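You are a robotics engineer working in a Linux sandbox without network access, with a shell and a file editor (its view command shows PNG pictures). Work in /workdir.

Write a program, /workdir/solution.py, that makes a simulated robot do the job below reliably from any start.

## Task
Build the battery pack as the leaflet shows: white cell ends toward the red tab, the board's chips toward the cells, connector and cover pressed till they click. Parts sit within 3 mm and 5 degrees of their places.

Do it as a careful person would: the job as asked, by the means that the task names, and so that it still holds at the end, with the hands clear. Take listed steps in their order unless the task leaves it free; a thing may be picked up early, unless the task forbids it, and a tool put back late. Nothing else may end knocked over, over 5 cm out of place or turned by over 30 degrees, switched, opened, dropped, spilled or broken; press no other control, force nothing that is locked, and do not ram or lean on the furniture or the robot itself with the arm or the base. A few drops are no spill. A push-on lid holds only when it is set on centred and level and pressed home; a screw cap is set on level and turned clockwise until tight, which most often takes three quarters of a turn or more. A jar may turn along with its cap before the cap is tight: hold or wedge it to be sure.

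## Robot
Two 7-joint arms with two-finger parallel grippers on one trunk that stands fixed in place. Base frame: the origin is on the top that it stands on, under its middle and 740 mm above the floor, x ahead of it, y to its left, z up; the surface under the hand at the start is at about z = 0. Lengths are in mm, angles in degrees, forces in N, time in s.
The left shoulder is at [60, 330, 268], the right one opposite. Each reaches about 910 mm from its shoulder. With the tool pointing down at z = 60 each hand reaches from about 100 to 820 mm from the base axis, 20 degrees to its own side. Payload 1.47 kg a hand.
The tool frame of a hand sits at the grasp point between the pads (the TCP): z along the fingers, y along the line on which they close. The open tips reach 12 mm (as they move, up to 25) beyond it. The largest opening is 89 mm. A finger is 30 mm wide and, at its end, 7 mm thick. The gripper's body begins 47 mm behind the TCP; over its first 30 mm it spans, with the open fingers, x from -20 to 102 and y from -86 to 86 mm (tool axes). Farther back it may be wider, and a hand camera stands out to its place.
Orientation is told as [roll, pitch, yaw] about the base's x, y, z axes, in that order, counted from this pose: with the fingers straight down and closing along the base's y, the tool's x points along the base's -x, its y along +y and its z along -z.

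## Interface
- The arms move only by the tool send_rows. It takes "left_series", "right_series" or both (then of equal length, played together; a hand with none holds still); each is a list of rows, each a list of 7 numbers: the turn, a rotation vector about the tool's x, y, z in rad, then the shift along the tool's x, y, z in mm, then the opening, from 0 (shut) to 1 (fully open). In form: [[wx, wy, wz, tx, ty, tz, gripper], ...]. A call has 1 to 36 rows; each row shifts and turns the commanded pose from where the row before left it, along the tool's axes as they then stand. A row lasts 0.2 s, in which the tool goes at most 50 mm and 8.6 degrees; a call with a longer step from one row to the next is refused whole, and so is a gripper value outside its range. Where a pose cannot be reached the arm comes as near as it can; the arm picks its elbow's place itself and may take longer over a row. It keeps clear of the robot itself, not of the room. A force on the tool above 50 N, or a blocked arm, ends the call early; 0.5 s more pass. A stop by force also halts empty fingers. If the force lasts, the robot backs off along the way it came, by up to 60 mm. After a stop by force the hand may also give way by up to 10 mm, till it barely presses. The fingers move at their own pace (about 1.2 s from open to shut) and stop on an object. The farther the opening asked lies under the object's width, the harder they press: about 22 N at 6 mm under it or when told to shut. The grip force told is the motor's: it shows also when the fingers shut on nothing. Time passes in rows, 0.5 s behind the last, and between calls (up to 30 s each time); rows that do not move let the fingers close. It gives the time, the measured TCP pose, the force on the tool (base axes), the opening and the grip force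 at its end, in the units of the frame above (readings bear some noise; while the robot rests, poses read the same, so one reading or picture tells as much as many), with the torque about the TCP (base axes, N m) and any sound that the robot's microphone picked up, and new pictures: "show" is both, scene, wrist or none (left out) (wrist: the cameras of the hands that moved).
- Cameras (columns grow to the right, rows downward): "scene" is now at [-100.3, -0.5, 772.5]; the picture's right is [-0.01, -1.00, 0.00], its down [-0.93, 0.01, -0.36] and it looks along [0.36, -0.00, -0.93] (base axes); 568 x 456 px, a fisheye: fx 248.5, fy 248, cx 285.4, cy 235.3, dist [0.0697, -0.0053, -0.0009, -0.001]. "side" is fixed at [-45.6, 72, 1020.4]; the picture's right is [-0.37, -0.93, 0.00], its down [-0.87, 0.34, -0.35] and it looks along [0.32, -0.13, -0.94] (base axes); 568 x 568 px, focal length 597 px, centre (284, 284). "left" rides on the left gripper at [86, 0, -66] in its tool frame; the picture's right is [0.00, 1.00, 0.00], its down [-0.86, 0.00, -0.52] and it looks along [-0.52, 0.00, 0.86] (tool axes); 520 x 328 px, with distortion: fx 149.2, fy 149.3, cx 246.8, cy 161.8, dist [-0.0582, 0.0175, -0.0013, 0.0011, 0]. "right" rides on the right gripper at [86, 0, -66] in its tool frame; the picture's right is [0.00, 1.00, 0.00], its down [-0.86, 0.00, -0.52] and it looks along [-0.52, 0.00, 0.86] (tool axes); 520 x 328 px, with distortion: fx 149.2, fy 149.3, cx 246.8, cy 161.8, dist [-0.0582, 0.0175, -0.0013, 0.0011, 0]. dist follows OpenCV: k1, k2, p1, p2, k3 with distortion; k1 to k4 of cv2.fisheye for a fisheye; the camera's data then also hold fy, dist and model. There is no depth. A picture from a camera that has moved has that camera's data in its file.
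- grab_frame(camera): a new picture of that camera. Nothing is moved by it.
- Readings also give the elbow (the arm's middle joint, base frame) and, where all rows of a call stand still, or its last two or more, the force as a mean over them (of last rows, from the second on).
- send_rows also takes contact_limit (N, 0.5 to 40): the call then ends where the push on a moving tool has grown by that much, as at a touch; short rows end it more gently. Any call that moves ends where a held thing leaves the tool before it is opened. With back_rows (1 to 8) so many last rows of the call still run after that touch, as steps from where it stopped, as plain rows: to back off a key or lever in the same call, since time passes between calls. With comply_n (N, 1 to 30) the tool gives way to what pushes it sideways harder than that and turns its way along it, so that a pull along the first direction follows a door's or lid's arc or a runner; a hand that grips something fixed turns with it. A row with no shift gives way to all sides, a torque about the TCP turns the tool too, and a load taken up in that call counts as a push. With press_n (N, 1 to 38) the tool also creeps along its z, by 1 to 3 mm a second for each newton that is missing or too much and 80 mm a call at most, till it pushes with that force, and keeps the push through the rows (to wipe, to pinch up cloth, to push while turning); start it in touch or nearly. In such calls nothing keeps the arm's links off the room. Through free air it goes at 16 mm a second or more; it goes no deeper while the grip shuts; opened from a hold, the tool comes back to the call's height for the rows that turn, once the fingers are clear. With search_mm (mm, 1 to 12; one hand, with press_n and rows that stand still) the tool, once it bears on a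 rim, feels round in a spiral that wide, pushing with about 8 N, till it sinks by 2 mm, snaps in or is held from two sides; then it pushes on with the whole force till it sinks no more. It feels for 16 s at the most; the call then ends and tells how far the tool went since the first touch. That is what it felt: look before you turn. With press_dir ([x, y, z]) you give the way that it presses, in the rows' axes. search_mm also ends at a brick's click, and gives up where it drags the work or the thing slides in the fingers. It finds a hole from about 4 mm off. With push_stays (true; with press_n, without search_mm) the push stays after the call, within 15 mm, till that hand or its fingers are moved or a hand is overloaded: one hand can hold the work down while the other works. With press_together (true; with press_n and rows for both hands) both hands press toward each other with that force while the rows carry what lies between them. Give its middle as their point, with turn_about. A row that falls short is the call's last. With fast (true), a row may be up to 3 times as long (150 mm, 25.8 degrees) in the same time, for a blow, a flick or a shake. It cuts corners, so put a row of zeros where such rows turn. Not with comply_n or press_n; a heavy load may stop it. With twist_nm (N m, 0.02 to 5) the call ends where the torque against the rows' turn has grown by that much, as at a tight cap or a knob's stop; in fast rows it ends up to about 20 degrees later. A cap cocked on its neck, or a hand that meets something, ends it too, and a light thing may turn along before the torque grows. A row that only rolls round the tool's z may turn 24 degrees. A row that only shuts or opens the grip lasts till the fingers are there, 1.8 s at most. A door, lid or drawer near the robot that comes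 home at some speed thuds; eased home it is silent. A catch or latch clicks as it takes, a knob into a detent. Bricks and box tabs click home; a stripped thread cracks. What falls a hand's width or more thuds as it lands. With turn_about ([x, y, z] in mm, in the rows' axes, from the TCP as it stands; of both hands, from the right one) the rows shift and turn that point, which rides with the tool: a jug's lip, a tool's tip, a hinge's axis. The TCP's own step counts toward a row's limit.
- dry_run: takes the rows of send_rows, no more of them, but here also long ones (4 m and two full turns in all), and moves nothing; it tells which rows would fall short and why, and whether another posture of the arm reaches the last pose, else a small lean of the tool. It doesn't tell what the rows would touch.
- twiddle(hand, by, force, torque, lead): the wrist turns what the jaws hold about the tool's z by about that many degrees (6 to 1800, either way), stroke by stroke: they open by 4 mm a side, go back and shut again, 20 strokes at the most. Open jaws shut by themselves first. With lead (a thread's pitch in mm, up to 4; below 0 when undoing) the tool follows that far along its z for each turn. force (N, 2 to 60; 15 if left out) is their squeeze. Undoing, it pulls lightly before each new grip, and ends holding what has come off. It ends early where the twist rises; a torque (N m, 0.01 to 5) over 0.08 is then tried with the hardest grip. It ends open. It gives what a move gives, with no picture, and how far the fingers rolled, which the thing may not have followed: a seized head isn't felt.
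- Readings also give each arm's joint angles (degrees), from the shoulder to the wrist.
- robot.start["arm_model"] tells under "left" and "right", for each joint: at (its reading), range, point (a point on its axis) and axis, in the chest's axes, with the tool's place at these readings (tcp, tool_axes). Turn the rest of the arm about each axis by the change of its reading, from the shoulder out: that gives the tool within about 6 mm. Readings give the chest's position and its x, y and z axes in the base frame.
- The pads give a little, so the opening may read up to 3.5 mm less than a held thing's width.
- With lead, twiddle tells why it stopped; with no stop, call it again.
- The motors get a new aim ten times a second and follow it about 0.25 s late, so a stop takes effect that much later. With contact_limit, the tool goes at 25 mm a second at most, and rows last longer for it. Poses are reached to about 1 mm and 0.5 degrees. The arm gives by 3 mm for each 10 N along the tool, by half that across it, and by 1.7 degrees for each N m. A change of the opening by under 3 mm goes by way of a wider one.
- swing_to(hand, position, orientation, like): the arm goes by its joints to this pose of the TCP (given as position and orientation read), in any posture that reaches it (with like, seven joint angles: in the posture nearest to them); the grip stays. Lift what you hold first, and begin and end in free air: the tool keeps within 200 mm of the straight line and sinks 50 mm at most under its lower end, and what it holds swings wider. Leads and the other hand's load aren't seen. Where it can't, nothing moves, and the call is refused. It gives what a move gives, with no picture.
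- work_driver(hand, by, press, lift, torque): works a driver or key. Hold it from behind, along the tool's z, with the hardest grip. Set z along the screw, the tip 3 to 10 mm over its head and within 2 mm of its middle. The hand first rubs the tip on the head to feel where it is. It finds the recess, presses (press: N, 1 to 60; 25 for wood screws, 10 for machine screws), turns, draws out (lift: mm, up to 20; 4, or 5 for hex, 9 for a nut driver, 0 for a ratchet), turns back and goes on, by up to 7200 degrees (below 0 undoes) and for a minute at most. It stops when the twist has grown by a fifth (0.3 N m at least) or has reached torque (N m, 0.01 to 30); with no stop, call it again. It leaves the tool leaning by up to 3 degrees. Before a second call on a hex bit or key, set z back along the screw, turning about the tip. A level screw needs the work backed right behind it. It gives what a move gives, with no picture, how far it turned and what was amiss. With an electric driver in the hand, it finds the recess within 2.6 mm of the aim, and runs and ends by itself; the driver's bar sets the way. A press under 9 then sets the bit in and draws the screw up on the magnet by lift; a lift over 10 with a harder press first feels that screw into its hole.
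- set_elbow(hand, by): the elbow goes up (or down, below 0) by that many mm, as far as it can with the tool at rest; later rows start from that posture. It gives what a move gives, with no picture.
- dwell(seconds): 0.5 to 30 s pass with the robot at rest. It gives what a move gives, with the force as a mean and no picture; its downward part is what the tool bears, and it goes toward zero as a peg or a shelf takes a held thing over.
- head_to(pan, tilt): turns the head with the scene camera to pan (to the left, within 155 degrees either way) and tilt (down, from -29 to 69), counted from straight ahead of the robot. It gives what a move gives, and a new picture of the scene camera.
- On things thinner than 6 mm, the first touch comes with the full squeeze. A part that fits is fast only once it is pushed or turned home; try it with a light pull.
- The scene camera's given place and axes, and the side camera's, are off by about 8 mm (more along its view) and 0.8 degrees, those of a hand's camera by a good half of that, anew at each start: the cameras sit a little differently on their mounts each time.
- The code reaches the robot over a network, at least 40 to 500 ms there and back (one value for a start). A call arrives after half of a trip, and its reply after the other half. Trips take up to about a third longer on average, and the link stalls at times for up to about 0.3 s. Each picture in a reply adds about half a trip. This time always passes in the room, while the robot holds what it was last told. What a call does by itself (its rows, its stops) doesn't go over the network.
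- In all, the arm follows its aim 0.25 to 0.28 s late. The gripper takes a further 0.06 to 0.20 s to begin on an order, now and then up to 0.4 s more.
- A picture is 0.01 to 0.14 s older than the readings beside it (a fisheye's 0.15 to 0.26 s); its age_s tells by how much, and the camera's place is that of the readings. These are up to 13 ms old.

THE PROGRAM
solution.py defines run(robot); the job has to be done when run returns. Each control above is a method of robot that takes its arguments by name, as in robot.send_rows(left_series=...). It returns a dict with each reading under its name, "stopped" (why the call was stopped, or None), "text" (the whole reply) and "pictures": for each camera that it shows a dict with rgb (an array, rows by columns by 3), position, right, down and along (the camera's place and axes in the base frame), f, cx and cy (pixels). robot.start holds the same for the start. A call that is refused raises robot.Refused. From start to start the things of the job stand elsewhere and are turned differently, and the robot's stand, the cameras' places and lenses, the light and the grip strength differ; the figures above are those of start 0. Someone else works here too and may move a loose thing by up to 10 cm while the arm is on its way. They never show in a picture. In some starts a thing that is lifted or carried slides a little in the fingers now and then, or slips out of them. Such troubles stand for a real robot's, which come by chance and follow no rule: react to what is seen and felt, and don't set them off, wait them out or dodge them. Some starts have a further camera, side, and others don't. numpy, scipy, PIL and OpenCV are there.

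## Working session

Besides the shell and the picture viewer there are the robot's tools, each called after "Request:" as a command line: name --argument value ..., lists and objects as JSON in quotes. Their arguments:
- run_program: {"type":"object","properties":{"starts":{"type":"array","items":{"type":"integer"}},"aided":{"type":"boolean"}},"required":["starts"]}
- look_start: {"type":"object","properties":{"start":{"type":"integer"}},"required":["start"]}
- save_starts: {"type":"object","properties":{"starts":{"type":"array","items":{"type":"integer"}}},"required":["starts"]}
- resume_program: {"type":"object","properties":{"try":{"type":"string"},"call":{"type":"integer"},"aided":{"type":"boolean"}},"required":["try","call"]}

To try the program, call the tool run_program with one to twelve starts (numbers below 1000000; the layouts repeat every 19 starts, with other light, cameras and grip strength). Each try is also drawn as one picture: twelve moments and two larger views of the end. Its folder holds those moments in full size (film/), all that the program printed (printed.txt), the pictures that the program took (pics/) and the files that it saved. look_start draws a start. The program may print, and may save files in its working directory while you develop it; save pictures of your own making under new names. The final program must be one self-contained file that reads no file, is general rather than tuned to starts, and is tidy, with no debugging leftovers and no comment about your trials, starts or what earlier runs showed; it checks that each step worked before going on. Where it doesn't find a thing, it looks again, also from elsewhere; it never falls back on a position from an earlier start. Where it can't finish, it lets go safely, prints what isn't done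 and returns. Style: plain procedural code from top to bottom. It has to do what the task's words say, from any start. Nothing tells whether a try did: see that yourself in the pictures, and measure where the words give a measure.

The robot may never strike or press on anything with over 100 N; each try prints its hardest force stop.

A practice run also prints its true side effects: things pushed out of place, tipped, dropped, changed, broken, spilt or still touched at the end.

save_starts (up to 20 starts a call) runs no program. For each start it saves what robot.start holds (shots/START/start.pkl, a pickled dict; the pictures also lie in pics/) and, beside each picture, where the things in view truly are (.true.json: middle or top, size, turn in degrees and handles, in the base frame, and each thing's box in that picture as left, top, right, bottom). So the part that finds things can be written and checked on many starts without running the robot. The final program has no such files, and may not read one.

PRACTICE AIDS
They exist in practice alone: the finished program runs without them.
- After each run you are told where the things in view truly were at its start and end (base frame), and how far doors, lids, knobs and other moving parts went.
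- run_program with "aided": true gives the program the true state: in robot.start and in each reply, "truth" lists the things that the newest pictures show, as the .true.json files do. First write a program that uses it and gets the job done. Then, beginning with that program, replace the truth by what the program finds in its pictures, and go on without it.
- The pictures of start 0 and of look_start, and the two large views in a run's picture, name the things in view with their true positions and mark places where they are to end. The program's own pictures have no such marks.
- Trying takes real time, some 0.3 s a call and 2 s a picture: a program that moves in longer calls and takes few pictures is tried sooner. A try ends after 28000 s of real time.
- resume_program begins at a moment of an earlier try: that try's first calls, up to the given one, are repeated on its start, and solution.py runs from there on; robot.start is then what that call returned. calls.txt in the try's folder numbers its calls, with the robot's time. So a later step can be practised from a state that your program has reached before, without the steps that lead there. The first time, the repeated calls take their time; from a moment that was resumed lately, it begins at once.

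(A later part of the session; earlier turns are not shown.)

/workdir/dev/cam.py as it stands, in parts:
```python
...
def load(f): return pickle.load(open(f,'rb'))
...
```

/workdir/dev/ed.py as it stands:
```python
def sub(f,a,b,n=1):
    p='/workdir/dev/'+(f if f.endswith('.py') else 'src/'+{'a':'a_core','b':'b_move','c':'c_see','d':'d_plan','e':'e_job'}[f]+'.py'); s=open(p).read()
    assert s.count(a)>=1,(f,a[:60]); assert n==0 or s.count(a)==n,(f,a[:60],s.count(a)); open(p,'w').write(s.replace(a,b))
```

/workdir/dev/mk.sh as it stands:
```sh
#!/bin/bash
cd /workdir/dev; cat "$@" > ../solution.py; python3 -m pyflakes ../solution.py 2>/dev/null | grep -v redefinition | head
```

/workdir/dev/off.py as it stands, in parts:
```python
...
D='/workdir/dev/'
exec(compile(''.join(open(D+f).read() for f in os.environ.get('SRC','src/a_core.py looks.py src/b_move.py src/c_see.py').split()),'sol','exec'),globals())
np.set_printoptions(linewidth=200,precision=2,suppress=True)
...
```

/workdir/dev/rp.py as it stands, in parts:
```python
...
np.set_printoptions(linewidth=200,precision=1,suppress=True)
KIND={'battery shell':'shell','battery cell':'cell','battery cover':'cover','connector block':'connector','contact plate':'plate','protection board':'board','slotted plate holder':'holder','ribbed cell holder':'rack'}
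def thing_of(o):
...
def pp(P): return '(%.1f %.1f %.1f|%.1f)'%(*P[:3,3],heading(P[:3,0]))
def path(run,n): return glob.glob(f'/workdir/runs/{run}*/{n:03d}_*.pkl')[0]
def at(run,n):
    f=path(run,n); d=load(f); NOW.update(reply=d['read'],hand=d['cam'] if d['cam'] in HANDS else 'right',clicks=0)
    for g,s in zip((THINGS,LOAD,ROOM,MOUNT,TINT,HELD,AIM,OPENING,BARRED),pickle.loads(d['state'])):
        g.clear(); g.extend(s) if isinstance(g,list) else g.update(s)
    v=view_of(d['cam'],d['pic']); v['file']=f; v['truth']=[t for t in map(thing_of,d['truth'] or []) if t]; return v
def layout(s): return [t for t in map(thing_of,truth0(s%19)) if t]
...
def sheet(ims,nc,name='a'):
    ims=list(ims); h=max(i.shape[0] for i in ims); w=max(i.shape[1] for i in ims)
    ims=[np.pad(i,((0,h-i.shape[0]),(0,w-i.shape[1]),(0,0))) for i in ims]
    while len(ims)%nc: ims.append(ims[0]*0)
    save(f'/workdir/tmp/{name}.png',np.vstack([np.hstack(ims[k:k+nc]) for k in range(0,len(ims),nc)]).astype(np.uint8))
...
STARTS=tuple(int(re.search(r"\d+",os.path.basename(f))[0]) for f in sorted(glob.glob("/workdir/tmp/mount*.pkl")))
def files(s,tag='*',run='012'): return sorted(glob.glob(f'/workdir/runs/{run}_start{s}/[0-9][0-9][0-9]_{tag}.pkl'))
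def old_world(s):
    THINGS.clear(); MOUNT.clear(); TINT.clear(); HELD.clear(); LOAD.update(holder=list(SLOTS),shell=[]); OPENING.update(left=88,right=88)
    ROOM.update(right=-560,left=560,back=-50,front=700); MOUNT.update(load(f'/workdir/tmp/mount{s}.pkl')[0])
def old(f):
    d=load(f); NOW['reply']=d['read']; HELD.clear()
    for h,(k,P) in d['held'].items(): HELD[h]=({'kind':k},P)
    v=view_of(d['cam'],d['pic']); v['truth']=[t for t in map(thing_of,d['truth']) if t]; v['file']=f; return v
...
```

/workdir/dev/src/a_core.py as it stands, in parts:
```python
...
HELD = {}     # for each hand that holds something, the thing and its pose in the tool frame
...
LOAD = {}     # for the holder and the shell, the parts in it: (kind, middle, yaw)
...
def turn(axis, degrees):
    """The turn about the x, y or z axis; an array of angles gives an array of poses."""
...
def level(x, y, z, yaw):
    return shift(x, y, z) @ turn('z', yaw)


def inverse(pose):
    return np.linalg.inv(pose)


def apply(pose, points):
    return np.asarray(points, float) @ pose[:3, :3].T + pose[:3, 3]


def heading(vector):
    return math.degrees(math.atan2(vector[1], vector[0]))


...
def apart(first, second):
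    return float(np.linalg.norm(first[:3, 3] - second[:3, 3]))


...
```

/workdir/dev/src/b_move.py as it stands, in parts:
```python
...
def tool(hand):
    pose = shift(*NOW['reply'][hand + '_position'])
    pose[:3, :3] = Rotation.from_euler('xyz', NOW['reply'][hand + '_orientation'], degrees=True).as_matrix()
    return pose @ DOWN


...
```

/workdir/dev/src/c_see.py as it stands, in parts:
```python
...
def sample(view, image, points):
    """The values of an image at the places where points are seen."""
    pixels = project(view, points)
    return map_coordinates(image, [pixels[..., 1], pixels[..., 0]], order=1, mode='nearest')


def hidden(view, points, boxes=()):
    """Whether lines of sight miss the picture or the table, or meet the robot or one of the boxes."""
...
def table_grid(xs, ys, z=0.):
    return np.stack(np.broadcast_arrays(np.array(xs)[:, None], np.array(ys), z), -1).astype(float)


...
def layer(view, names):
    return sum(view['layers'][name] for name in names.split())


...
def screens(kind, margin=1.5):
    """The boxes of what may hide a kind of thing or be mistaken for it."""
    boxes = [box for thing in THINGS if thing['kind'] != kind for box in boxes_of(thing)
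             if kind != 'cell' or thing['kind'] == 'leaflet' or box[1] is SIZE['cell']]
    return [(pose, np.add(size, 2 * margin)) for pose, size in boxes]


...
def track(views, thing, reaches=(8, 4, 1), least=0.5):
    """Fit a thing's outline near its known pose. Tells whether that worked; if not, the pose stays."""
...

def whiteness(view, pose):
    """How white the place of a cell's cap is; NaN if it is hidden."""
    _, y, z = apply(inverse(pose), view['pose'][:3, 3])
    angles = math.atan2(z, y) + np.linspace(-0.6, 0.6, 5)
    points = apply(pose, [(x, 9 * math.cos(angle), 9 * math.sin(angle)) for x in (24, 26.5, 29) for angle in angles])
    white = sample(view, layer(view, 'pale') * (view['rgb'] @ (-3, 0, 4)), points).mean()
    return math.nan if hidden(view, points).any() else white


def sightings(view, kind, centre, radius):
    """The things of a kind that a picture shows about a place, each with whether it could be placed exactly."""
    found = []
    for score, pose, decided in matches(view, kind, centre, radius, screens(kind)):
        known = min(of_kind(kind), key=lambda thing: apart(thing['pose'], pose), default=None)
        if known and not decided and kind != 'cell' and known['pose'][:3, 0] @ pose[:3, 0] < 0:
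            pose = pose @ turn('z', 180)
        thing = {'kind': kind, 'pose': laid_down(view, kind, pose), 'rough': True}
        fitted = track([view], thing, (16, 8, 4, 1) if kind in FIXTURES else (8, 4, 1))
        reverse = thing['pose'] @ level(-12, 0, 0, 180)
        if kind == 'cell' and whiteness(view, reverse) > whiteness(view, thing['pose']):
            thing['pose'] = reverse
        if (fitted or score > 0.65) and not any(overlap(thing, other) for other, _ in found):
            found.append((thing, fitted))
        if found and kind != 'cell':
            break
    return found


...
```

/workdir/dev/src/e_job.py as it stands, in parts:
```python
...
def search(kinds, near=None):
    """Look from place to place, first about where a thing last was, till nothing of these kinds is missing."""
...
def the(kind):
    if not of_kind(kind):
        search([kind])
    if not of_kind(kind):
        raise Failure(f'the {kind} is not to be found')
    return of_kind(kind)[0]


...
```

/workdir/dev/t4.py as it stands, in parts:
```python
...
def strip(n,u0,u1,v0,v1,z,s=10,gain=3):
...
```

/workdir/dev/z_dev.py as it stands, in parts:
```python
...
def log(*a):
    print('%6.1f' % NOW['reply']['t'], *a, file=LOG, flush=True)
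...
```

View /workdir/tmp/a.png

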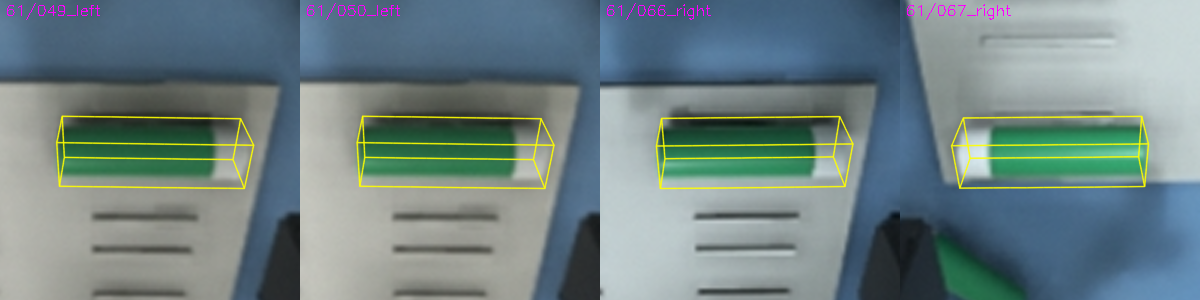

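```bash
cd /workdir/dev; export OMP_NUM_THREADS=1; cat > t5.py <<'E'
from rp import *
R=[]
def patch(v,P):
    _,y,z=apply(inverse(P),v['pose'][:3,3]); a=math.atan2(z,y)
    e=np.array([0,math.cos(a),math.sin(a)]); n=np.array([0,-math.sin(a),math.cos(a)])
    pts=apply(P,np.array([[np.array([x,0,0])+n*t+e*math.sqrt(max(81-t*t,0)) for t in np.arange(-16,16.1,1)] for x in np.arange(10,45.1,1)]))
    if hidden(v,pts[12:22,10:23],screens('cell')).any(): return
    return np.stack([sample(v,v['rgb'][...,c],pts) for c in range(3)]+[sample(v,layer(v,'pale'),pts)],-1)
def add(v,t,tag):
    if apart(t['pose'],v['pose'])>330: return
    u=dict(t)
    if not track([v],u,(4,1)) or apart(u['pose'],t['pose'])>4: return
    a,b=patch(v,u['pose']),patch(v,u['pose']@level(-12,0,0,180))
    if a is not None and b is not None: R.append((tag,apart(t['pose'],v['pose']),a,b))
for s in STARTS:
    old_world(s)
    for f in files(s,'view')+files(s,'cell')+files(s,'cal'):
        d=load(f)
        if not any(o['name']=='battery cell' and 11<o['centre'][2]<16 for o in d['truth']): continue
        v=old(f)
        for t in v['truth']:
            if t['kind']=='cell' and t['pose'][2,3]>11 and not any(u['kind']=='shell' and apart(u['pose'],t['pose'])<100 for u in v['truth']): add(v,t,f'{s}/{os.path.basename(f)[:3]}')
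for s in (61,63,67,70):
    for f in sorted(glob.glob(f'/workdir/runs/016_start{s}/[0-9]*.pkl'))[21:]:
        i=int(os.path.basename(f)[:3]); v=at(f'016_start{s}',i); LOAD['shell']=[]
        for t in layout(s):
            if t['kind']=='cell' and t['pose'][2,3]>11: add(v,t,f'{s}/{i}')
pickle.dump(R,open('../tmp/caps.pkl','wb')); print(len(R))
R.sort(key=lambda r:r[1])
sheet([cv2.resize(np.hstack([r[2][...,:3],r[3][...,:3]]).astype(np.uint8),None,fx=2,fy=2) for r in R[:90]],9)
E
python3 t5.py
```

```text
67
```

View /workdir/tmp/a.png

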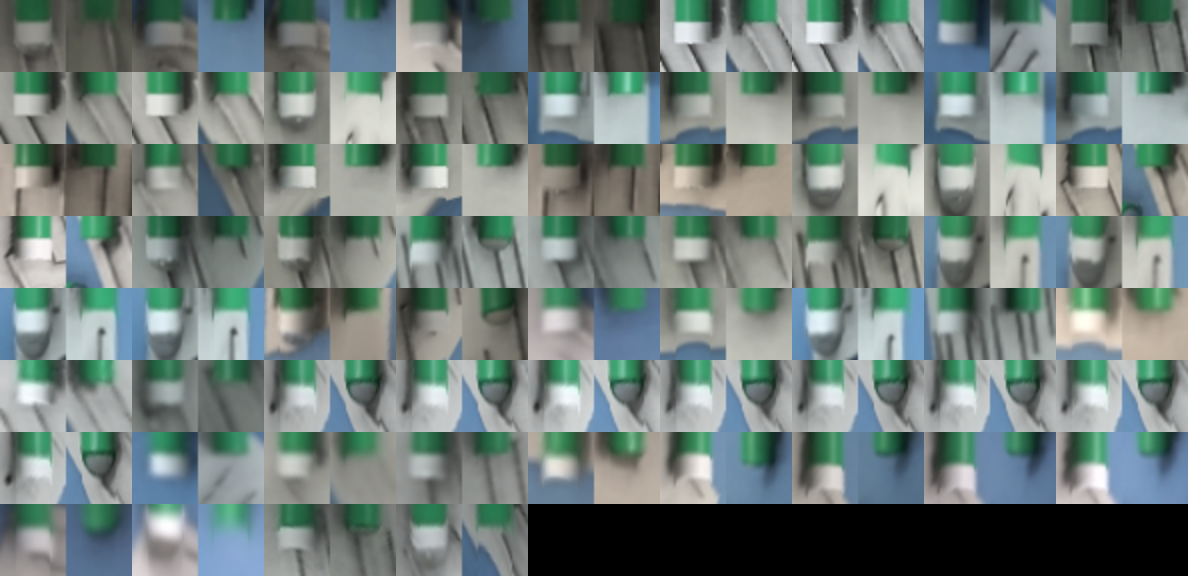

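```bash
cd /workdir/dev; python3 - <<'E'
import pickle,numpy as np
R=pickle.load(open('../tmp/caps.pkl','rb'))
xs=np.arange(10,45.1);ts=np.arange(-16,16.1)
def m(I,x0,x1,T): return I[(xs>=x0)&(xs<=x1)][:,T].mean()
mid=abs(ts)<=6; side=(abs(ts)>=11)&(abs(ts)<=13)
for name,w in (('lum',(.33,.33,.33)),('B',(0,0,1)),('2B-G',(0,-1,2)),('R+B-G',(1,-1,1)),('R+2B-2G',(1,-2,2)),('R+3B-3G',(1,-3,3)),('4B-3R',(-3,0,4))):
  for sur in ('none','end','side','both','half'):
    def sc(P):
        I=np.log(P[...,:3]+8)@w; c=m(I,24,30,mid); e=m(I,34,37,mid); s=m(I,24,30,side)
        return 2*m(P[...,3],24,30,mid)+c-{'none':0,'end':e,'side':s,'both':(e+s)/2,'half':(e+s)/4}[sur]
    d=np.array([sc(a)-sc(b) for _,_,a,b in R]); print(name,sur,(d<=0).sum(),np.sort(d)[:3].round(2),end=' | ')
  print()
E
```

```text
lum none 9 [-0.19 -0.09 -0.06] | lum end 0 [0.04 0.04 0.14] | lum side 0 [0.16 0.19 0.19] | lum both 0 [0.15 0.18 0.22] | lum half 0 [0.02 0.07 0.1 ] | 
B none 8 [-0.18 -0.08 -0.05] | B end 0 [0.05 0.05 0.13] | B side 0 [0.18 0.2  0.24] | B both 0 [0.16 0.21 0.23] | B half 0 [0.03 0.09 0.11] | 
2B-G none 6 [-0.18 -0.07 -0.04] | 2B-G end 1 [-0.08  0.04  0.05] | 2B-G side 0 [0.19 0.21 0.25] | 2B-G both 0 [0.17 0.18 0.22] | 2B-G half 0 [0.03 0.1  0.11] | 
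R+B-G none 9 [-0.21 -0.1  -0.07] | R+B-G end 0 [0.03 0.04 0.13] | R+B-G side 0 [0.16 0.19 0.21] | R+B-G both 0 [0.15 0.21 0.22] | R+B-G half 0 [0.01 0.07 0.09] | 
R+2B-2G none 7 [-0.21 -0.1  -0.06] | R+2B-2G end 0 [0.03 0.04 0.13] | R+2B-2G side 0 [0.17 0.2  0.25] | R+2B-2G both 0 [0.16 0.23 0.24] | R+2B-2G half 0 [0.01 0.07 0.1 ] | 
R+3B-3G none 6 [-0.2  -0.09 -0.05] | R+3B-3G end 1 [-0.07  0.02  0.04] | R+3B-3G side 0 [0.18 0.21 0.25] | R+3B-3G both 0 [0.17 0.21 0.22] | R+3B-3G half 0 [0.02 0.08 0.11] | 
4B-3R none 1 [-0.08  0.02  0.04] | 4B-3R end 4 [-1.21 -0.95 -0.31] | 4B-3R side 2 [-0.67 -0.42  0.2 ] | 4B-3R both 3 [-0.94 -0.69 -0.03] | 4B-3R half 2 [-0.32 -0.13  0.11] | 
```

```bash
cd /workdir/dev; export OMP_NUM_THREADS=1; python3 - <<'E'
s=open('src/c_see.py').read()
a=s.index('def whiteness('); b=s.index('def sightings(')
s=s[:a]+'''def cap_score(view, pose):
    """How much the place of a cell's cap looks like one: pale, and lighter than what is beside it. NaN if hidden."""
    facing = pose @ turn('x', heading(apply(inverse(pose), view['pose'][:3, 3])[1:]) - 90)
    cap = apply(facing, table_grid((24, 27, 30), (-6, -3, 0, 3, 6), 8))
    beside = apply(facing, table_grid((24, 27, 30), (-12, 12)))
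    light = np.log(view['rgb'].mean(-1) + 8)
    score = sample(view, light + 2 * layer(view, 'pale'), cap).mean() - sample(view, light, beside).mean()
    return math.nan if hidden(view, cap).any() else score


'''+s[b:].replace('whiteness','cap_score')
open('src/c_see.py','w').write(s)
E
cat > t5.py <<'E'
from rp import *
for s in (59,60,61,63,67,70):
    W=[t for t in layout(s) if t['kind']=='cell']; out=[]; n=0
    for f in sorted(glob.glob(f'/workdir/runs/016_start{s}/[0-9]*.pkl'))[20:]:
        i=int(os.path.basename(f)[:3]); v=at(f'016_start{s}',i)
        if HELD or apart(tool(v['camera']),the('shell')['pose'])<130: continue
        for t,fitted in sightings(v,'cell',tool(v['camera'])[:2,3],130 if tool(v['camera'])[2,3]<100 else 250):
            w=min(W,key=lambda w:apart(w['pose'],t['pose'])); d=inverse(w['pose'])@t['pose']; n+=1
            if np.hypot(*d[:2,3])>6 or abs(heading(d[:3,0]))>10 or not fitted: out.append(f'{i}{pp(d)}{fitted}')
    print(s,n,*out)
E
python3 t5.py
```

```text
59 17
60 22
61 29 67(-11.9 1.1 0.0|-179.9)True
63 23 60(-13.2 3.2 -3.0|-170.6)True 61(-2.7 -8.2 -3.0|-1.7)True
67 26 22(-0.4 7.4 0.0|7.0)True 50(-14.4 2.8 -1.0|-179.8)True 73(15.2 14.0 0.0|-128.7)True 87(-67.9 -38.7 0.0|-11.6)True
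70 20 52(45.9 33.1 12.0|10.2)True
```

```bash
cd /workdir/dev; export OMP_NUM_THREADS=1; python3 - <<'E'
from rp import *
R=pickle.load(open('../tmp/caps.pkl','rb'))
xs=np.arange(10,45.1);ts=np.arange(-16,16.1)
def m(I,x0,x1,T): return I[(xs>=x0)&(xs<=x1)][:,T].mean()
mid=abs(ts)<=6; side=(abs(ts)>=11)&(abs(ts)<=13)
def sc(P): I=np.log(P[...,:3].mean(-1)+8); return 2*m(P[...,3],24,30,mid)+m(I,24,30,mid)-m(I,24,30,side)
print(np.sort([sc(r[2]) for r in R])[:8].round(2).tolist(),np.sort([sc(r[3]) for r in R])[-8:].round(2).tolist())
v=at('016_start61',67)
for t,f in sightings(v,'cell',tool(v['camera'])[:2,3],130): print(pp(t['pose']),cap_score(v,t['pose']),cap_score(v,t['pose']@level(-12,0,0,180)))
print([pp(t['pose']) for t in layout(61) if t['kind']=='cell'])
E
```

```text
[1.6100000143051147, 1.8300000429153442, 1.899999976158142, 2.009999990463257, 2.069999933242798, 2.2200000286102295, 2.259999990463257, 2.2699999809265137] [2.140000104904175, 2.1500000953674316, 2.1600000858306885, 2.1600000858306885, 2.1600000858306885, 2.2300000190734863, 2.2300000190734863, 2.240000009536743]
(418.6 206.8 13.0|-90.3) 2.665965 2.2480974
(495.6 170.1 9.0|42.1) 0.23226738 nan
['(154.0 198.0 9.0|-122.0)', '(229.0 140.0 9.0|91.0)', '(503.0 311.0 9.0|-170.0)', '(486.0 163.0 9.0|-138.0)', '(254.0 22.0 9.0|8.0)', '(418.0 207.0 13.0|-90.0)']
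```

```bash
cd /workdir/dev; python3 - <<'E'
from ed import sub
sub('c',"pale, and lighter than what is beside it. NaN if hidden.","pale, and lighter than what is beside it.")
sub('c',"return math.nan if hidden(view, cap).any() else score","return 2 if hidden(view, cap).any() else score")
E
./mk.sh src/*.py z_dev.py; cat > chk.py <<'E'
"""judge the tries of a run from the logs (the tool's reply holds the true end state)"""
import sys,glob,re
for f in sorted(glob.glob(f'/workdir/runs/{sys.argv[1]}*/log.txt'),key=lambda f:int(re.search(r'start(\d+)',f)[1])):
    s=int(re.search(r'start(\d+)',f)[1]); L=open(f).read()
    print(f'{s}(L{s%19}) done {len(re.findall("fill DONE",L))} setbacks {L.count("SETBACK")} t {L.strip().splitlines()[-1].split()[0]}',open(f.replace('log.txt','printed.txt')).read()[-100:].strip(),end=' | ')
print()
E
```

```text
(no output)
```

Request:
run_program --starts '[76,77,81,83,103,87,88,89,90,91,93,94]'

```text
start 76: the program ran to its end; ended at 257 s after 123 calls; force stops 0; side effects: none; picture: runs/017_start76/film.png
truly, at the start (base frame, mm): battery shell middle [148.0, -143.0, 6.0], turned 6.0 degrees; battery cell middle [495.0, 131.0, 9.0], turned 122.0 degrees; battery cell middle [368.0, -108.0, 9.0], turned -176.0 degrees; battery cell middle [173.0, 16.0, 9.0], turned 141.0 degrees; battery cell middle [254.0, 53.0, 9.0], turned 57.0 degrees; battery cell middle [320.0, -15.0, 9.0], turned 100.0 degrees; battery cell middle [539.0, 158.0, 9.0], turned 167.0 degrees; contact plate middle [346.0, -333.0, 13.0], turned -97.0 degrees; contact plate middle [341.0, -373.0, 13.0], turned -97.0 degrees; contact plate middle [336.0, -413.0, 13.0], turned -97.0 degrees; contact plate middle [331.0, -452.0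, 13.0], turned -97.0 degrees; protection board middle [403.0, -401.0, 13.0], turned -97.0 degrees; connector block middle [381.0, -246.0, 8.0], turned 38.0 degrees; battery cover middle [465.0, -108.0, 10.0], turned -90.0 degrees; leaflet middle [610.0, -89.0, 133.0], turned -91.0 degrees; slotted plate holder middle [364.0, -396.0, 5.0], turned -97.0 degrees
truly, at the end (base frame, mm): battery shell middle [148.0, -143.0, 6.0], turned 6.0 degrees; battery cell middle [495.0, 131.0, 9.0], turned 122.0 degrees; battery cell middle [368.0, -108.0, 9.0], turned -176.0 degrees; battery cell middle [173.0, 16.0, 9.0], turned 141.0 degrees; battery cell middle [254.0, 53.0, 9.0], turned 57.0 degrees; battery cell middle [320.0, -15.0, 9.0], turned 100.0 degrees; battery cell middle [539.0, 158.0, 9.0], turned 167.0 degrees; contact plate middle [346.0, -333.0, 13.0], turned -97.0 degrees; contact plate middle [341.0, -373.0, 13.0], turned -97.0 degrees; contact plate middle [336.0, -413.0, 13.0], turned -97.0 degrees; contact plate middle [331.0, -452.0, 13.0], turned -97.0 degrees; protection board middle [403.0, -401.0, 13.0], turned -97.0 degrees; connector block middle [381.0, -246.0, 8.0], turned 38.0 degrees; battery cover middle [465.0, -108.0, 10.0], turned -90.0 degrees
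Stopped: the right camera got too few pictures of the shell. Not built in: plate, plate, plate, plate, board, cell, cell, cell, cell, cell, cell, connector, cover

start 77: the program ran to its end; ended at 889 s after 590 calls; force stops 0; side effects: none; picture: runs/017_start77/film.png
truly, at the start (base frame, mm): battery shell middle [304.0, -126.0, 6.0], turned -99.0 degrees; battery cell middle [112.0, 15.0, 9.0], turned -136.0 degrees; battery cell middle [196.0, 256.0, 9.0], turned 138.0 degrees; battery cell middle [402.0, 320.0, 9.0], turned 152.0 degrees; battery cell middle [161.0, 142.0, 9.0], turned -149.0 degrees; battery cell middle [436.0, 32.0, 9.0], turned 170.0 degrees; battery cell middle [468.0, 118.0, 9.0], turned 101.0 degrees; contact plate middle [360.0, -307.0, 13.0], turned -95.0 degrees; contact plate middle [356.0, -347.0, 13.0], turned -95.0 degrees; contact plate middle [353.0, -387.0, 13.0], turned -95.0 degrees; contact plate middle [350.0, -427.0, 13.0], turned -95.0 degrees; protection board middle [419.0, -372.0, 13.0], turned -95.0 degrees; connector block middle [232.0, -399.0, 8.0], turned -148.0 degrees; battery cover middle [431.0, -138.0, 10.0], turned -93.0 degrees; leaflet middle [579.0, -108.0, 133.0], turned -90.0 degrees; ribbed cell holder middle [341.0, 159.0, 4.0], turned -92.0 degrees
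truly, at the end (base frame, mm): battery shell middle [304.0, -125.0, 6.0], turned -98.0 degrees; battery cell middle [303.0, -116.0, 12.0], turned -98.0 degrees; battery cell middle [293.0, -189.0, 12.0], turned -98.0 degrees; battery cell middle [291.0, -40.0, 12.0], turned -98.0 degrees; battery cell middle [313.0, -43.0, 12.0], turned -98.0 degrees; battery cell middle [281.0, -113.0, 12.0], turned -98.0 degrees; battery cell middle [271.0, -186.0, 12.0], turned -98.0 degrees; contact plate middle [360.0, -306.0, 13.0], turned -95.0 degrees; contact plate middle [287.0, -151.0, 12.0], turned 82.0 degrees; contact plate middle [297.0, -78.0, 12.0], turned -98.0 degrees; contact plate middle [307.0, -5.0, 12.0], turned 82.0 degrees; protection board middle [316.0, -117.0, 12.0], turned -98.0 degrees; battery cover middle [294.0, -115.0, 16.0], turned -98.0 degrees

start 81: the program ran to its end; ended at 827 s after 427 calls; force stops 0; side effects: bp connector is still touched; picture: runs/017_start81/film.png
truly, at the start (base frame, mm): battery shell middle [265.0, -27.0, 6.0], turned -93.0 degrees; battery cell middle [166.0, 116.0, 9.0], turned -50.0 degrees; battery cell middle [384.0, 279.0, 9.0], turned -34.0 degrees; battery cell middle [309.0, 347.0, 12.0], turned 51.0 degrees; battery cell middle [164.0, 0.0, 9.0], turned 61.0 degrees; battery cell middle [76.0, 182.0, 9.0], turned 75.0 degrees; battery cell middle [15.0, 159.0, 9.0], turned 81.0 degrees; contact plate middle [248.0, -239.0, 13.0], turned -88.0 degrees; contact plate middle [249.0, -279.0, 13.0], turned -88.0 degrees; contact plate middle [251.0, -319.0, 13.0], turned -88.0 degrees; contact plate middle [252.0, -359.0, 13.0], turned -88.0 degrees; protection board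 middle [315.0, -297.0, 13.0], turned -88.0 degrees; connector block middle [18.0, -118.0, 8.0], turned -145.0 degrees; battery cover middle [356.0, -18.0, 10.0], turned -89.0 degrees; leaflet middle [516.0, -32.0, 133.0], turned -88.0 degrees; slotted plate holder middle [275.0, -298.0, 5.0], turned -88.0 degrees
truly, at the end (base frame, mm): battery shell middle [267.0, -28.0, 6.0], turned -92.0 degrees; battery cell middle [264.0, -20.0, 12.0], turned -92.0 degrees; battery cell middle [245.0, 55.0, 12.0], turned -92.0 degrees; battery cell middle [243.0, -18.0, 12.0], turned -92.0 degrees; battery cell middle [269.0, 55.0, 12.0], turned -92.0 degrees; battery cell middle [262.0, -93.0, 12.0], turned -92.0 degrees; battery cell middle [239.0, -92.0, 12.0], turned -92.0 degrees; contact plate middle [259.0, 92.0, 12.0], turned 88.0 degrees; contact plate middle [256.0, 18.0, 12.0], turned 88.0 degrees; contact plate middle [253.0, -55.0, 12.0], turned 88.0 degrees; contact plate middle [249.0, -129.0, 12.0], turned 88.0 degrees; protection board middle [278.0, -19.0, 12.0], turned -92.0 degrees; connector block middle [364.0, -66.0, 230.0], turned 159.0 degrees; battery cover middle [356.0, -18.0, 10.0], turned -89.0 degrees; leaflet middle [516.0, -32.0, 133.0], turned -88.0 degrees; slotted plate holder middle [275.0, -297.0, 5.0], turned -88.0 degrees
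Stopped: the right arm finds no way. Not built in: connector, cover

start 83: the program crashed; ended at 354 s after 231 calls; force stops 0; side effects: none; picture: runs/017_start83/film.png
truly, at the start (base frame, mm): battery shell middle [201.0, -67.0, 6.0], turned -90.0 degrees; battery cell middle [98.0, -7.0, 9.0], turned 11.0 degrees; battery cell middle [63.0, -165.0, 9.0], turned -35.0 degrees; battery cell middle [315.0, 364.0, 9.0], turned 153.0 degrees; battery cell middle [202.0, 81.0, 9.0], turned -157.0 degrees; battery cell middle [377.0, 201.0, 9.0], turned -28.0 degrees; battery cell middle [7.0, 99.0, 9.0], turned -129.0 degrees; contact plate middle [213.0, -291.0, 13.0], turned -76.0 degrees; contact plate middle [223.0, -330.0, 13.0], turned -76.0 degrees; contact plate middle [233.0, -369.0, 13.0], turned -76.0 degrees; contact plate middle [242.0, -407.0, 13.0], turned -76.0 degrees; protection board middle [291.0, -333.0, 13.0], turned -76.0 degrees; connector block middle [120.0, 78.0, 8.0], turned 156.0 degrees; battery cover middle [298.0, -99.0, 10.0], turned -94.0 degrees; leaflet middle [468.0, -111.0, 133.0], turned -92.0 degrees; ribbed cell holder middle [220.0, 202.0, 4.0], turned -90.0 degrees
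truly, at the end (base frame, mm): battery shell middle [201.0, -67.0, 6.0], turned -90.0 degrees; battery cell middle [98.0, -7.0, 9.0], turned 11.0 degrees; battery cell middle [63.0, -165.0, 9.0], turned -35.0 degrees; battery cell middle [315.0, 364.0, 9.0], turned 153.0 degrees; battery cell middle [203.0, 82.0, 9.0], turned -159.0 degrees; battery cell middle [377.0, 201.0, 9.0], turned -28.0 degrees; battery cell middle [7.0, 99.0, 9.0], turned -129.0 degrees; contact plate middle [188.0, 52.0, 12.0], turned 90.0 degrees; contact plate middle [188.0, -21.0, 12.0], turned 90.0 degrees; contact plate middle [233.0, -369.0, 13.0], turned -76.0 degrees; contact plate middle [259.0, 60.0, 9.0], turned -37.0 degrees; protection board middle [291.0, -333.0, 13.0], turned -76.0 degrees; connector block middle [120.0, 78.0, 8.0], turned 156.0 degrees; battery cover middle [298.0, -99.0, 10.0], turned -94.0 degrees; ribbed cell holder middle [220.0, 202.0, 4.0], turned -90.0 degrees; leaflet middle [468.0, -111.0, 133.0], turned -92.0 degrees
Traceback (most recent call last):
  File "solution.py", line 1360, in run
    persist(fill, seat)
    ~~~~~~~^^^^^^^^^^^^
  File "solution.py", line 1438, in persist
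    try: return _persist(step,*a)
                ~~~~~~~~^^^^^^^^^
  File "solution.py", line 1313, in persist
    return step(*arguments)
  File "solution.py", line 1415, in g
    r=f(*a,**k); log(name,show(r,*a,**k)); return r
  File "solution.py", line 1289, in fill
    fetch(seat)
    ~~~~~^^^^^^
  File "solution.py", line 1199, in fetch
    pick(way, upright=True)
    ~~~~^^^^^^^^^^^^^^^^^^^
  File "solution.py", line 1420, in g
    log(name,show(*a,**k)); return f(*a,**k)
                                   ~^^^^^^^^
  File "solution.py", line 1101, in pick
    look_closely(hand, thing)
    ~~~~~~~~~~~~^^^^^^^^^^^^^
  File "solution.py", line 1001, in look_closely
    found = any(other is thing for other in notice(view, kind, place[:2], 130))
                                            ~~~~~~^^^^^^^^^^^^^^^^^^^^^^^^^^^^
  File "solution.py", line 766, in notice
    for sighting, fitted in sightings(view, kind, centre, radius):
                            ~~~~~~~~~^^^^^^^^^^^^^^^^^^^^^^^^^^^^
  File "solution.py", line 743, in sightings
    for score, pose, decided in matches(view, kind, centre, radius, screens(kind)):
                                ~~~~~~~^^^^^^^^^^^^^^^^^^^^^^^^^^^^^^^^^^^^^^^^^^^
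  File "solution.py", line 584, in matches
    patches, rim = LOOKS[kind]
                   ~~~~~^^^^^^
KeyError: 'plate'

start 103: the program ran to its end; ended at 699 s after 459 calls; force stops 0; side effects: none; picture: runs/017_start103/film.png
truly, at the start (base frame, mm): battery shell middle [318.0, -9.0, 6.0], turned -86.0 degrees; battery cell middle [202.0, 217.0, 9.0], turned 79.0 degrees; battery cell middle [398.0, 392.0, 9.0], turned -96.0 degrees; battery cell middle [440.0, 209.0, 9.0], turned -106.0 degrees; battery cell middle [111.0, 72.0, 9.0], turned -38.0 degrees; battery cell middle [503.0, 349.0, 9.0], turned -35.0 degrees; battery cell middle [201.0, -75.0, 9.0], turned -5.0 degrees; contact plate middle [332.0, -237.0, 13.0], turned -109.0 degrees; contact plate middle [319.0, -274.0, 13.0], turned -109.0 degrees; contact plate middle [306.0, -312.0, 13.0], turned -109.0 degrees; contact plate middle [293.0, -350.0, 13.0], turned -109.0 degrees; protection board middle [374.0, -314.0, 13.0], turned -109.0 degrees; connector block middle [208.0, -242.0, 8.0], turned -60.0 degrees; battery cover middle [418.0, 9.0, 10.0], turned -86.0 degrees; leaflet middle [570.0, -61.0, 133.0], turned -91.0 degrees; slotted plate holder middle [336.0, -301.0, 5.0], turned -109.0 degrees
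truly, at the end (base frame, mm): battery shell middle [318.0, -8.0, 6.0], turned -85.0 degrees; battery cell middle [309.0, 73.0, 12.0], turned -85.0 degrees; battery cell middle [293.0, -1.0, 12.0], turned -85.0 degrees; battery cell middle [286.0, 72.0, 12.0], turned -85.0 degrees; battery cell middle [322.0, -74.0, 12.0], turned -85.0 degrees; battery cell middle [299.0, -76.0, 12.0], turned -85.0 degrees; battery cell middle [314.0, 0.0, 12.0], turned -85.0 degrees; contact plate middle [294.0, 109.0, 12.0], turned -85.0 degrees; contact plate middle [300.0, 36.0, 12.0], turned -85.0 degrees; contact plate middle [307.0, -38.0, 12.0], turned -85.0 degrees; contact plate middle [313.0, -111.0, 12.0], turned -85.0 degrees; protection board middle [328.0, 1.0, 12.0], turned -85.0 degrees; connector block middle [350.0, -57.0, 11.0], turned -84.0 degrees; battery cover middle [306.0, -1.0, 16.0], turned -85.0 degrees

start 87: the program ran to its end; ended at 536 s after 218 calls; force stops 0; side effects: none; picture: runs/017_start87/film.png
truly, at the start (base frame, mm): battery shell middle [173.0, 133.0, 6.0], turned -69.0 degrees; battery cell middle [552.0, 281.0, 9.0], turned 62.0 degrees; battery cell middle [383.0, -184.0, 9.0], turned -98.0 degrees; battery cell middle [360.0, 153.0, 13.0], turned -69.0 degrees; battery cell middle [246.0, -153.0, 9.0], turned -117.0 degrees; battery cell middle [366.0, 300.0, 9.0], turned 33.0 degrees; battery cell middle [294.0, -11.0, 9.0], turned -90.0 degrees; contact plate middle [366.0, -332.0, 13.0], turned -90.0 degrees; contact plate middle [366.0, -372.0, 13.0], turned -90.0 degrees; contact plate middle [367.0, -412.0, 13.0], turned -90.0 degrees; contact plate middle [367.0, -452.0, 13.0], turned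 -90.0 degrees; protection board middle [432.0, -392.0, 13.0], turned -90.0 degrees; connector block middle [139.0, -169.0, 8.0], turned 165.0 degrees; battery cover middle [472.0, -110.0, 10.0], turned -92.0 degrees; leaflet middle [624.0, -123.0, 133.0], turned -89.0 degrees; slotted plate holder middle [392.0, -392.0, 5.0], turned -90.0 degrees
truly, at the end (base frame, mm): battery shell middle [173.0, 133.0, 6.0], turned -69.0 degrees; battery cell middle [552.0, 281.0, 9.0], turned 62.0 degrees; battery cell middle [383.0, -184.0, 9.0], turned -98.0 degrees; battery cell middle [360.0, 153.0, 13.0], turned -69.0 degrees; battery cell middle [246.0, -153.0, 9.0], turned -117.0 degrees; battery cell middle [366.0, 300.0, 9.0], turned 33.0 degrees; battery cell middle [294.0, -11.0, 9.0], turned -90.0 degrees; contact plate middle [366.0, -332.0, 13.0], turned -90.0 degrees; contact plate middle [366.0, -372.0, 13.0], turned -90.0 degrees; contact plate middle [367.0, -412.0, 13.0], turned -90.0 degrees; contact plate middle [367.0, -452.0, 13.0], turned -90.0 degrees; protection board middle [432.0, -392.0, 13.0], turned -90.0 degrees; connector block middle [139.0, -169.0, 8.0], turned 165.0 degrees; battery cover middle [472.0, -110.0, 10.0], turned -92.0 degrees
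Stopped: the shell was not where it was last seen. Not built in: plate, plate, plate, plate, board, cell, cell, cell, cell, cell, cell, connector, cover

start 88: the program crashed; ended at 357 s after 188 calls; force stops 0; side effects: none; picture: runs/017_start88/film.png
truly, at the start (base frame, mm): battery shell middle [158.0, 75.0, 6.0], turned 75.0 degrees; battery cell middle [215.0, 324.0, 9.0], turned -132.0 degrees; battery cell middle [306.0, 129.0, 9.0], turned -126.0 degrees; battery cell middle [295.0, -15.0, 9.0], turned 5.0 degrees; battery cell middle [329.0, 359.0, 13.0], turned 85.0 degrees; battery cell middle [430.0, 434.0, 9.0], turned -65.0 degrees; battery cell middle [181.0, 417.0, 9.0], turned -103.0 degrees; contact plate middle [247.0, -185.0, 13.0], turned -97.0 degrees; contact plate middle [242.0, -225.0, 13.0], turned -97.0 degrees; contact plate middle [237.0, -265.0, 13.0], turned -97.0 degrees; contact plate middle [232.0, -304.0, 13.0], turned -97.0 degrees; protection board middle [304.0, -253.0, 13.0], turned -97.0 degrees; connector block middle [232.0, -116.0, 8.0], turned 132.0 degrees; battery cover middle [415.0, 42.0, 10.0], turned -90.0 degrees; leaflet middle [566.0, 96.0, 133.0], turned -87.0 degrees; ribbed cell holder middle [356.0, 298.0, 4.0], turned -91.0 degrees
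truly, at the end (base frame, mm): battery shell middle [158.0, 75.0, 6.0], turned 76.0 degrees; battery cell middle [215.0, 324.0, 9.0], turned -132.0 degrees; battery cell middle [306.0, 129.0, 9.0], turned -126.0 degrees; battery cell middle [295.0, -15.0, 9.0], turned 5.0 degrees; battery cell middle [329.0, 359.0, 13.0], turned 85.0 degrees; battery cell middle [430.0, 434.0, 9.0], turned -65.0 degrees; battery cell middle [181.0, 417.0, 9.0], turned -103.0 degrees; contact plate middle [141.0, -44.0, 12.0], turned 76.0 degrees; contact plate middle [177.0, 99.0, 12.0], turned 75.0 degrees; contact plate middle [160.0, 27.0, 12.0], turned -105.0 degrees; contact plate middle [461.0, -219.0, 9.0], turned 147.0 degrees; protection board middle [304.0, -252.0, 13.0], turned -97.0 degrees; connector block middle [232.0, -116.0, 8.0], turned 132.0 degrees; battery cover middle [415.0, 42.0, 10.0], turned -90.0 degrees; slotted plate holder middle [265.0, -247.0, 5.0], turned -97.0 degrees; leaflet middle [566.0, 96.0, 133.0], turned -87.0 degrees
Traceback (most recent call last):
  File "solution.py", line 1360, in run
    persist(fill, seat)
    ~~~~~~~^^^^^^^^^^^^
  File "solution.py", line 1438, in persist
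    try: return _persist(step,*a)
                ~~~~~~~~^^^^^^^^^
  File "solution.py", line 1313, in persist
    return step(*arguments)
  File "solution.py", line 1415, in g
    r=f(*a,**k); log(name,show(r,*a,**k)); return r
  File "solution.py", line 1289, in fill
    fetch(seat)
    ~~~~~^^^^^^
  File "solution.py", line 1199, in fetch
    pick(way, upright=True)
    ~~~~^^^^^^^^^^^^^^^^^^^
  File "solution.py", line 1420, in g
    log(name,show(*a,**k)); return f(*a,**k)
                                   ~^^^^^^^^
  File "solution.py", line 1101, in pick
    look_closely(hand, thing)
    ~~~~~~~~~~~~^^^^^^^^^^^^^
  File "solution.py", line 1001, in look_closely
    found = any(other is thing for other in notice(view, kind, place[:2], 130))
                                            ~~~~~~^^^^^^^^^^^^^^^^^^^^^^^^^^^^
  File "solution.py", line 766, in notice
    for sighting, fitted in sightings(view, kind, centre, radius):
                            ~~~~~~~~~^^^^^^^^^^^^^^^^^^^^^^^^^^^^
  File "solution.py", line 743, in sightings
    for score, pose, decided in matches(view, kind, centre, radius, screens(kind)):
                                ~~~~~~~^^^^^^^^^^^^^^^^^^^^^^^^^^^^^^^^^^^^^^^^^^^
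  File "solution.py", line 584, in matches
    patches, rim = LOOKS[kind]
                   ~~~~~^^^^^^
KeyError: 'plate'

start 89: the program ran to its end; ended at 1188 s after 634 calls; force stops 0; side effects: none; picture: runs/017_start89/film.png
truly, at the start (base frame, mm): battery shell middle [208.0, 96.0, 6.0], turned -136.0 degrees; battery cell middle [353.0, 356.0, 13.0], turned 121.0 degrees; battery cell middle [519.0, 379.0, 9.0], turned -35.0 degrees; battery cell middle [437.0, 326.0, 9.0], turned 28.0 degrees; battery cell middle [269.0, 221.0, 9.0], turned -145.0 degrees; battery cell middle [165.0, 389.0, 9.0], turned -11.0 degrees; battery cell middle [48.0, 229.0, 9.0], turned 62.0 degrees; contact plate middle [323.0, -104.0, 13.0], turned -101.0 degrees; contact plate middle [316.0, -143.0, 13.0], turned -101.0 degrees; contact plate middle [308.0, -182.0, 13.0], turned -101.0 degrees; contact plate middle [301.0, -222.0, 13.0], turned -101.0 degrees; protection board middle [376.0, -175.0, 13.0], turned -101.0 degrees; connector block middle [226.0, -169.0, 8.0], turned 131.0 degrees; battery cover middle [384.0, 92.0, 10.0], turned -95.0 degrees; leaflet middle [569.0, 67.0, 133.0], turned -88.0 degrees; ribbed cell holder middle [320.0, 352.0, 4.0], turned -90.0 degrees
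truly, at the end (base frame, mm): battery shell middle [207.0, 95.0, 6.0], turned -136.0 degrees; battery cell middle [196.0, 119.0, 12.0], turned -136.0 degrees; battery cell middle [249.0, 169.0, 12.0], turned -136.0 degrees; battery cell middle [211.0, 102.0, 12.0], turned -136.0 degrees; battery cell middle [265.0, 153.0, 12.0], turned -136.0 degrees; battery cell middle [160.0, 51.0, 12.0], turned -136.0 degrees; battery cell middle [48.0, 229.0, 9.0], turned 62.0 degrees; contact plate middle [283.0, 188.0, 12.0], turned -136.0 degrees; contact plate middle [230.0, 136.0, 12.0], turned 44.0 degrees; contact plate middle [177.0, 84.0, 12.0], turned -136.0 degrees; contact plate middle [125.0, 33.0, 12.0], turned 44.0 degrees; protection board middle [221.0, 93.0, 12.0], turned -136.0 degrees; connector block middle [190.0, 39.0, 11.0], turned 44.0 degrees; battery cover middle [206.0, 108.0, 16.0], turned -136.0 degrees

start 90: the program ran to its end; ended at 1905 s after 1002 calls; force stops 0; side effects: none; picture: runs/017_start90/film.png
truly, at the start (base frame, mm): battery shell middle [351.0, -16.0, 6.0], turned -90.0 degrees; battery cell middle [463.0, 418.0, 9.0], turned -74.0 degrees; battery cell middle [390.0, 387.0, 9.0], turned -140.0 degrees; battery cell middle [137.0, 146.0, 9.0], turned -159.0 degrees; battery cell middle [232.0, 116.0, 9.0], turned 17.0 degrees; battery cell middle [490.0, 184.0, 9.0], turned 59.0 degrees; battery cell middle [345.0, 286.0, 13.0], turned 95.0 degrees; contact plate middle [286.0, -197.0, 13.0], turned -122.0 degrees; contact plate middle [265.0, -231.0, 13.0], turned -122.0 degrees; contact plate middle [244.0, -265.0, 13.0], turned -122.0 degrees; contact plate middle [223.0, -299.0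, 13.0], turned -122.0 degrees; protection board middle [310.0, -282.0, 13.0], turned -122.0 degrees; connector block middle [272.0, 69.0, 8.0], turned -6.0 degrees; battery cover middle [445.0, 2.0, 10.0], turned -96.0 degrees; ribbed cell holder middle [374.0, 241.0, 4.0], turned -85.0 degrees; leaflet middle [604.0, 7.0, 133.0], turned -92.0 degrees
truly, at the end (base frame, mm): battery shell middle [360.0, -14.0, 6.0], turned -92.0 degrees; battery cell middle [360.0, 68.0, 12.0], turned -92.0 degrees; battery cell middle [337.0, 69.0, 12.0], turned -92.0 degrees; battery cell middle [137.0, 146.0, 9.0], turned -159.0 degrees; battery cell middle [333.0, -79.0, 12.0], turned -92.0 degrees; battery cell middle [490.0, 184.0, 9.0], turned 59.0 degrees; battery cell middle [335.0, -4.0, 12.0], turned -92.0 degrees; contact plate middle [350.0, 106.0, 12.0], turned -92.0 degrees; contact plate middle [345.0, -42.0, 12.0], turned -92.0 degrees; contact plate middle [237.0, -290.0, 6.0], turned -65.0 degrees; contact plate middle [344.0, -116.0, 12.0], turned 88.0 degrees; protection board middle [371.0, -5.0, 12.0], turned -92.0 degrees; connector block middle [386.0, -66.0, 11.0], turned 89.0 degrees; battery cover middle [349.0, -5.0, 16.0], turned -92.0 degrees

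start 91: the program ran to its end; ended at 653 s after 514 calls; force stops 0; side effects: none; picture: runs/017_start91/film.png
truly, at the start (base frame, mm): battery shell middle [302.0, -42.0, 6.0], turned -84.0 degrees; battery cell middle [179.0, 148.0, 9.0], turned 79.0 degrees; battery cell middle [481.0, -18.0, 9.0], turned 61.0 degrees; battery cell middle [398.0, 4.0, 9.0], turned -125.0 degrees; battery cell middle [158.0, 373.0, 9.0], turned 50.0 degrees; battery cell middle [470.0, 274.0, 9.0], turned 111.0 degrees; battery cell middle [94.0, 222.0, 9.0], turned -127.0 degrees; contact plate middle [335.0, -241.0, 13.0], turned -111.0 degrees; contact plate middle [320.0, -279.0, 13.0], turned -111.0 degrees; contact plate middle [306.0, -316.0, 13.0], turned -111.0 degrees; contact plate middle [291.0, -353.0, 13.0], turned -111.0 degrees; protection board middle [374.0, -321.0, 13.0], turned -111.0 degrees; connector block middle [166.0, -205.0, 8.0], turned 73.0 degrees; battery cover middle [201.0, -23.0, 10.0], turned 93.0 degrees; slotted plate holder middle [336.0, -306.0, 5.0], turned -111.0 degrees; leaflet middle [629.0, -8.0, 133.0], turned -90.0 degrees
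truly, at the end (base frame, mm): battery shell middle [302.0, -40.0, 6.0], turned -83.0 degrees; battery cell middle [299.0, -31.0, 12.0], turned -83.0 degrees; battery cell middle [268.0, 39.0, 12.0], turned -83.0 degrees; battery cell middle [290.0, 42.0, 12.0], turned -83.0 degrees; battery cell middle [158.0, 373.0, 9.0], turned 50.0 degrees; battery cell middle [277.0, -34.0, 12.0], turned -83.0 degrees; battery cell middle [308.0, -105.0, 12.0], turned -83.0 degrees; contact plate middle [358.0, -109.0, 2.0], turned 165.0 degrees; contact plate middle [283.0, 4.0, 12.0], turned 97.0 degrees; contact plate middle [293.0, -69.0, 12.0], turned 97.0 degrees; contact plate middle [301.0, -143.0, 12.0], turned -83.0 degrees; protection board middle [312.0, -30.0, 12.0], turned -83.0 degrees; connector block middle [336.0, -87.0, 11.0], turned -83.0 degrees; battery cover middle [290.0, -33.0, 16.0], turned 97.0 degrees

start 93: the program ran to its end; ended at 832 s after 478 calls; force stops 0; side effects: none; picture: runs/017_start93/film.png
truly, at the start (base frame, mm): battery shell middle [323.0, 15.0, 6.0], turned -91.0 degrees; battery cell middle [72.0, 131.0, 9.0], turned -35.0 degrees; battery cell middle [110.0, 419.0, 9.0], turned 177.0 degrees; battery cell middle [537.0, 372.0, 9.0], turned -1.0 degrees; battery cell middle [116.0, 68.0, 9.0], turned 11.0 degrees; battery cell middle [222.0, 74.0, 9.0], turned -86.0 degrees; battery cell middle [455.0, 349.0, 9.0], turned 58.0 degrees; contact plate middle [235.0, -164.0, 13.0], turned -119.0 degrees; contact plate middle [215.0, -199.0, 13.0], turned -119.0 degrees; contact plate middle [196.0, -234.0, 13.0], turned -119.0 degrees; contact plate middle [177.0, -269.0, 13.0], turned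 -119.0 degrees; protection board middle [263.0, -248.0, 13.0], turned -119.0 degrees; connector block middle [149.0, -50.0, 8.0], turned -156.0 degrees; battery cover middle [410.0, 36.0, 10.0], turned -89.0 degrees; ribbed cell holder middle [320.0, 302.0, 4.0], turned -90.0 degrees; leaflet middle [565.0, 51.0, 133.0], turned -90.0 degrees
truly, at the end (base frame, mm): battery shell middle [323.0, 19.0, 6.0], turned -91.0 degrees; battery cell middle [319.0, -47.0, 12.0], turned -91.0 degrees; battery cell middle [296.0, -46.0, 12.0], turned -91.0 degrees; battery cell middle [322.0, 101.0, 12.0], turned -91.0 degrees; battery cell middle [298.0, 28.0, 12.0], turned -91.0 degrees; battery cell middle [300.0, 101.0, 12.0], turned -91.0 degrees; battery cell middle [320.0, 28.0, 12.0], turned -91.0 degrees; contact plate middle [309.0, -9.0, 12.0], turned -91.0 degrees; contact plate middle [312.0, 138.0, 12.0], turned 89.0 degrees; contact plate middle [311.0, 65.0, 12.0], turned 89.0 degrees; contact plate middle [307.0, -83.0, 12.0], turned -91.0 degrees; protection board middle [334.0, 27.0, 12.0], turned -91.0 degrees; connector block middle [149.0, -50.0, 8.0], turned -156.0 degrees; battery cover middle [312.0, 27.0, 16.0], turned 89.0 degrees

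start 94: the program ran to its end; ended at 860 s after 458 calls; force stops 0; side effects: none; picture: runs/017_start94/film.png
truly, at the start (base frame, mm): battery shell middle [301.0, -157.0, 6.0], turned -86.0 degrees; battery cell middle [79.0, 101.0, 9.0], turned -128.0 degrees; battery cell middle [308.0, 312.0, 9.0], turned 156.0 degrees; battery cell middle [436.0, 148.0, 9.0], turned 101.0 degrees; battery cell middle [212.0, 166.0, 9.0], turned -108.0 degrees; battery cell middle [78.0, -60.0, 9.0], turned -55.0 degrees; battery cell middle [183.0, -175.0, 9.0], turned -54.0 degrees; contact plate middle [307.0, -341.0, 13.0], turned -83.0 degrees; contact plate middle [312.0, -380.0, 13.0], turned -83.0 degrees; contact plate middle [317.0, -420.0, 13.0], turned -83.0 degrees; contact plate middle [322.0, -460.0, 13.0], turned -83.0 degrees; protection board middle [379.0, -392.0, 13.0], turned -83.0 degrees; connector block middle [213.0, -310.0, 8.0], turned 59.0 degrees; battery cover middle [408.0, -85.0, 10.0], turned -91.0 degrees; leaflet middle [558.0, -149.0, 133.0], turned -89.0 degrees; slotted plate holder middle [339.0, -397.0, 5.0], turned -83.0 degrees
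truly, at the end (base frame, mm): battery shell middle [303.0, -158.0, 6.0], turned -85.0 degrees; battery cell middle [278.0, -152.0, 12.0], turned -85.0 degrees; battery cell middle [301.0, -149.0, 12.0], turned -85.0 degrees; battery cell middle [294.0, -76.0, 12.0], turned -85.0 degrees; battery cell middle [306.0, -224.0, 12.0], turned -85.0 degrees; battery cell middle [285.0, -226.0, 12.0], turned -85.0 degrees; battery cell middle [272.0, -79.0, 12.0], turned -85.0 degrees; contact plate middle [299.0, -261.0, 12.0], turned -85.0 degrees; contact plate middle [293.0, -187.0, 12.0], turned -85.0 degrees; contact plate middle [286.0, -114.0, 12.0], turned -85.0 degrees; contact plate middle [280.0, -41.0, 12.0], turned -85.0 degrees; protection board middle [313.0, -149.0, 12.0], turned -85.0 degrees; connector block middle [335.0, -207.0, 11.0], turned -85.0 degrees; battery cover middle [292.0, -151.0, 16.0], turned -85.0 degrees
```

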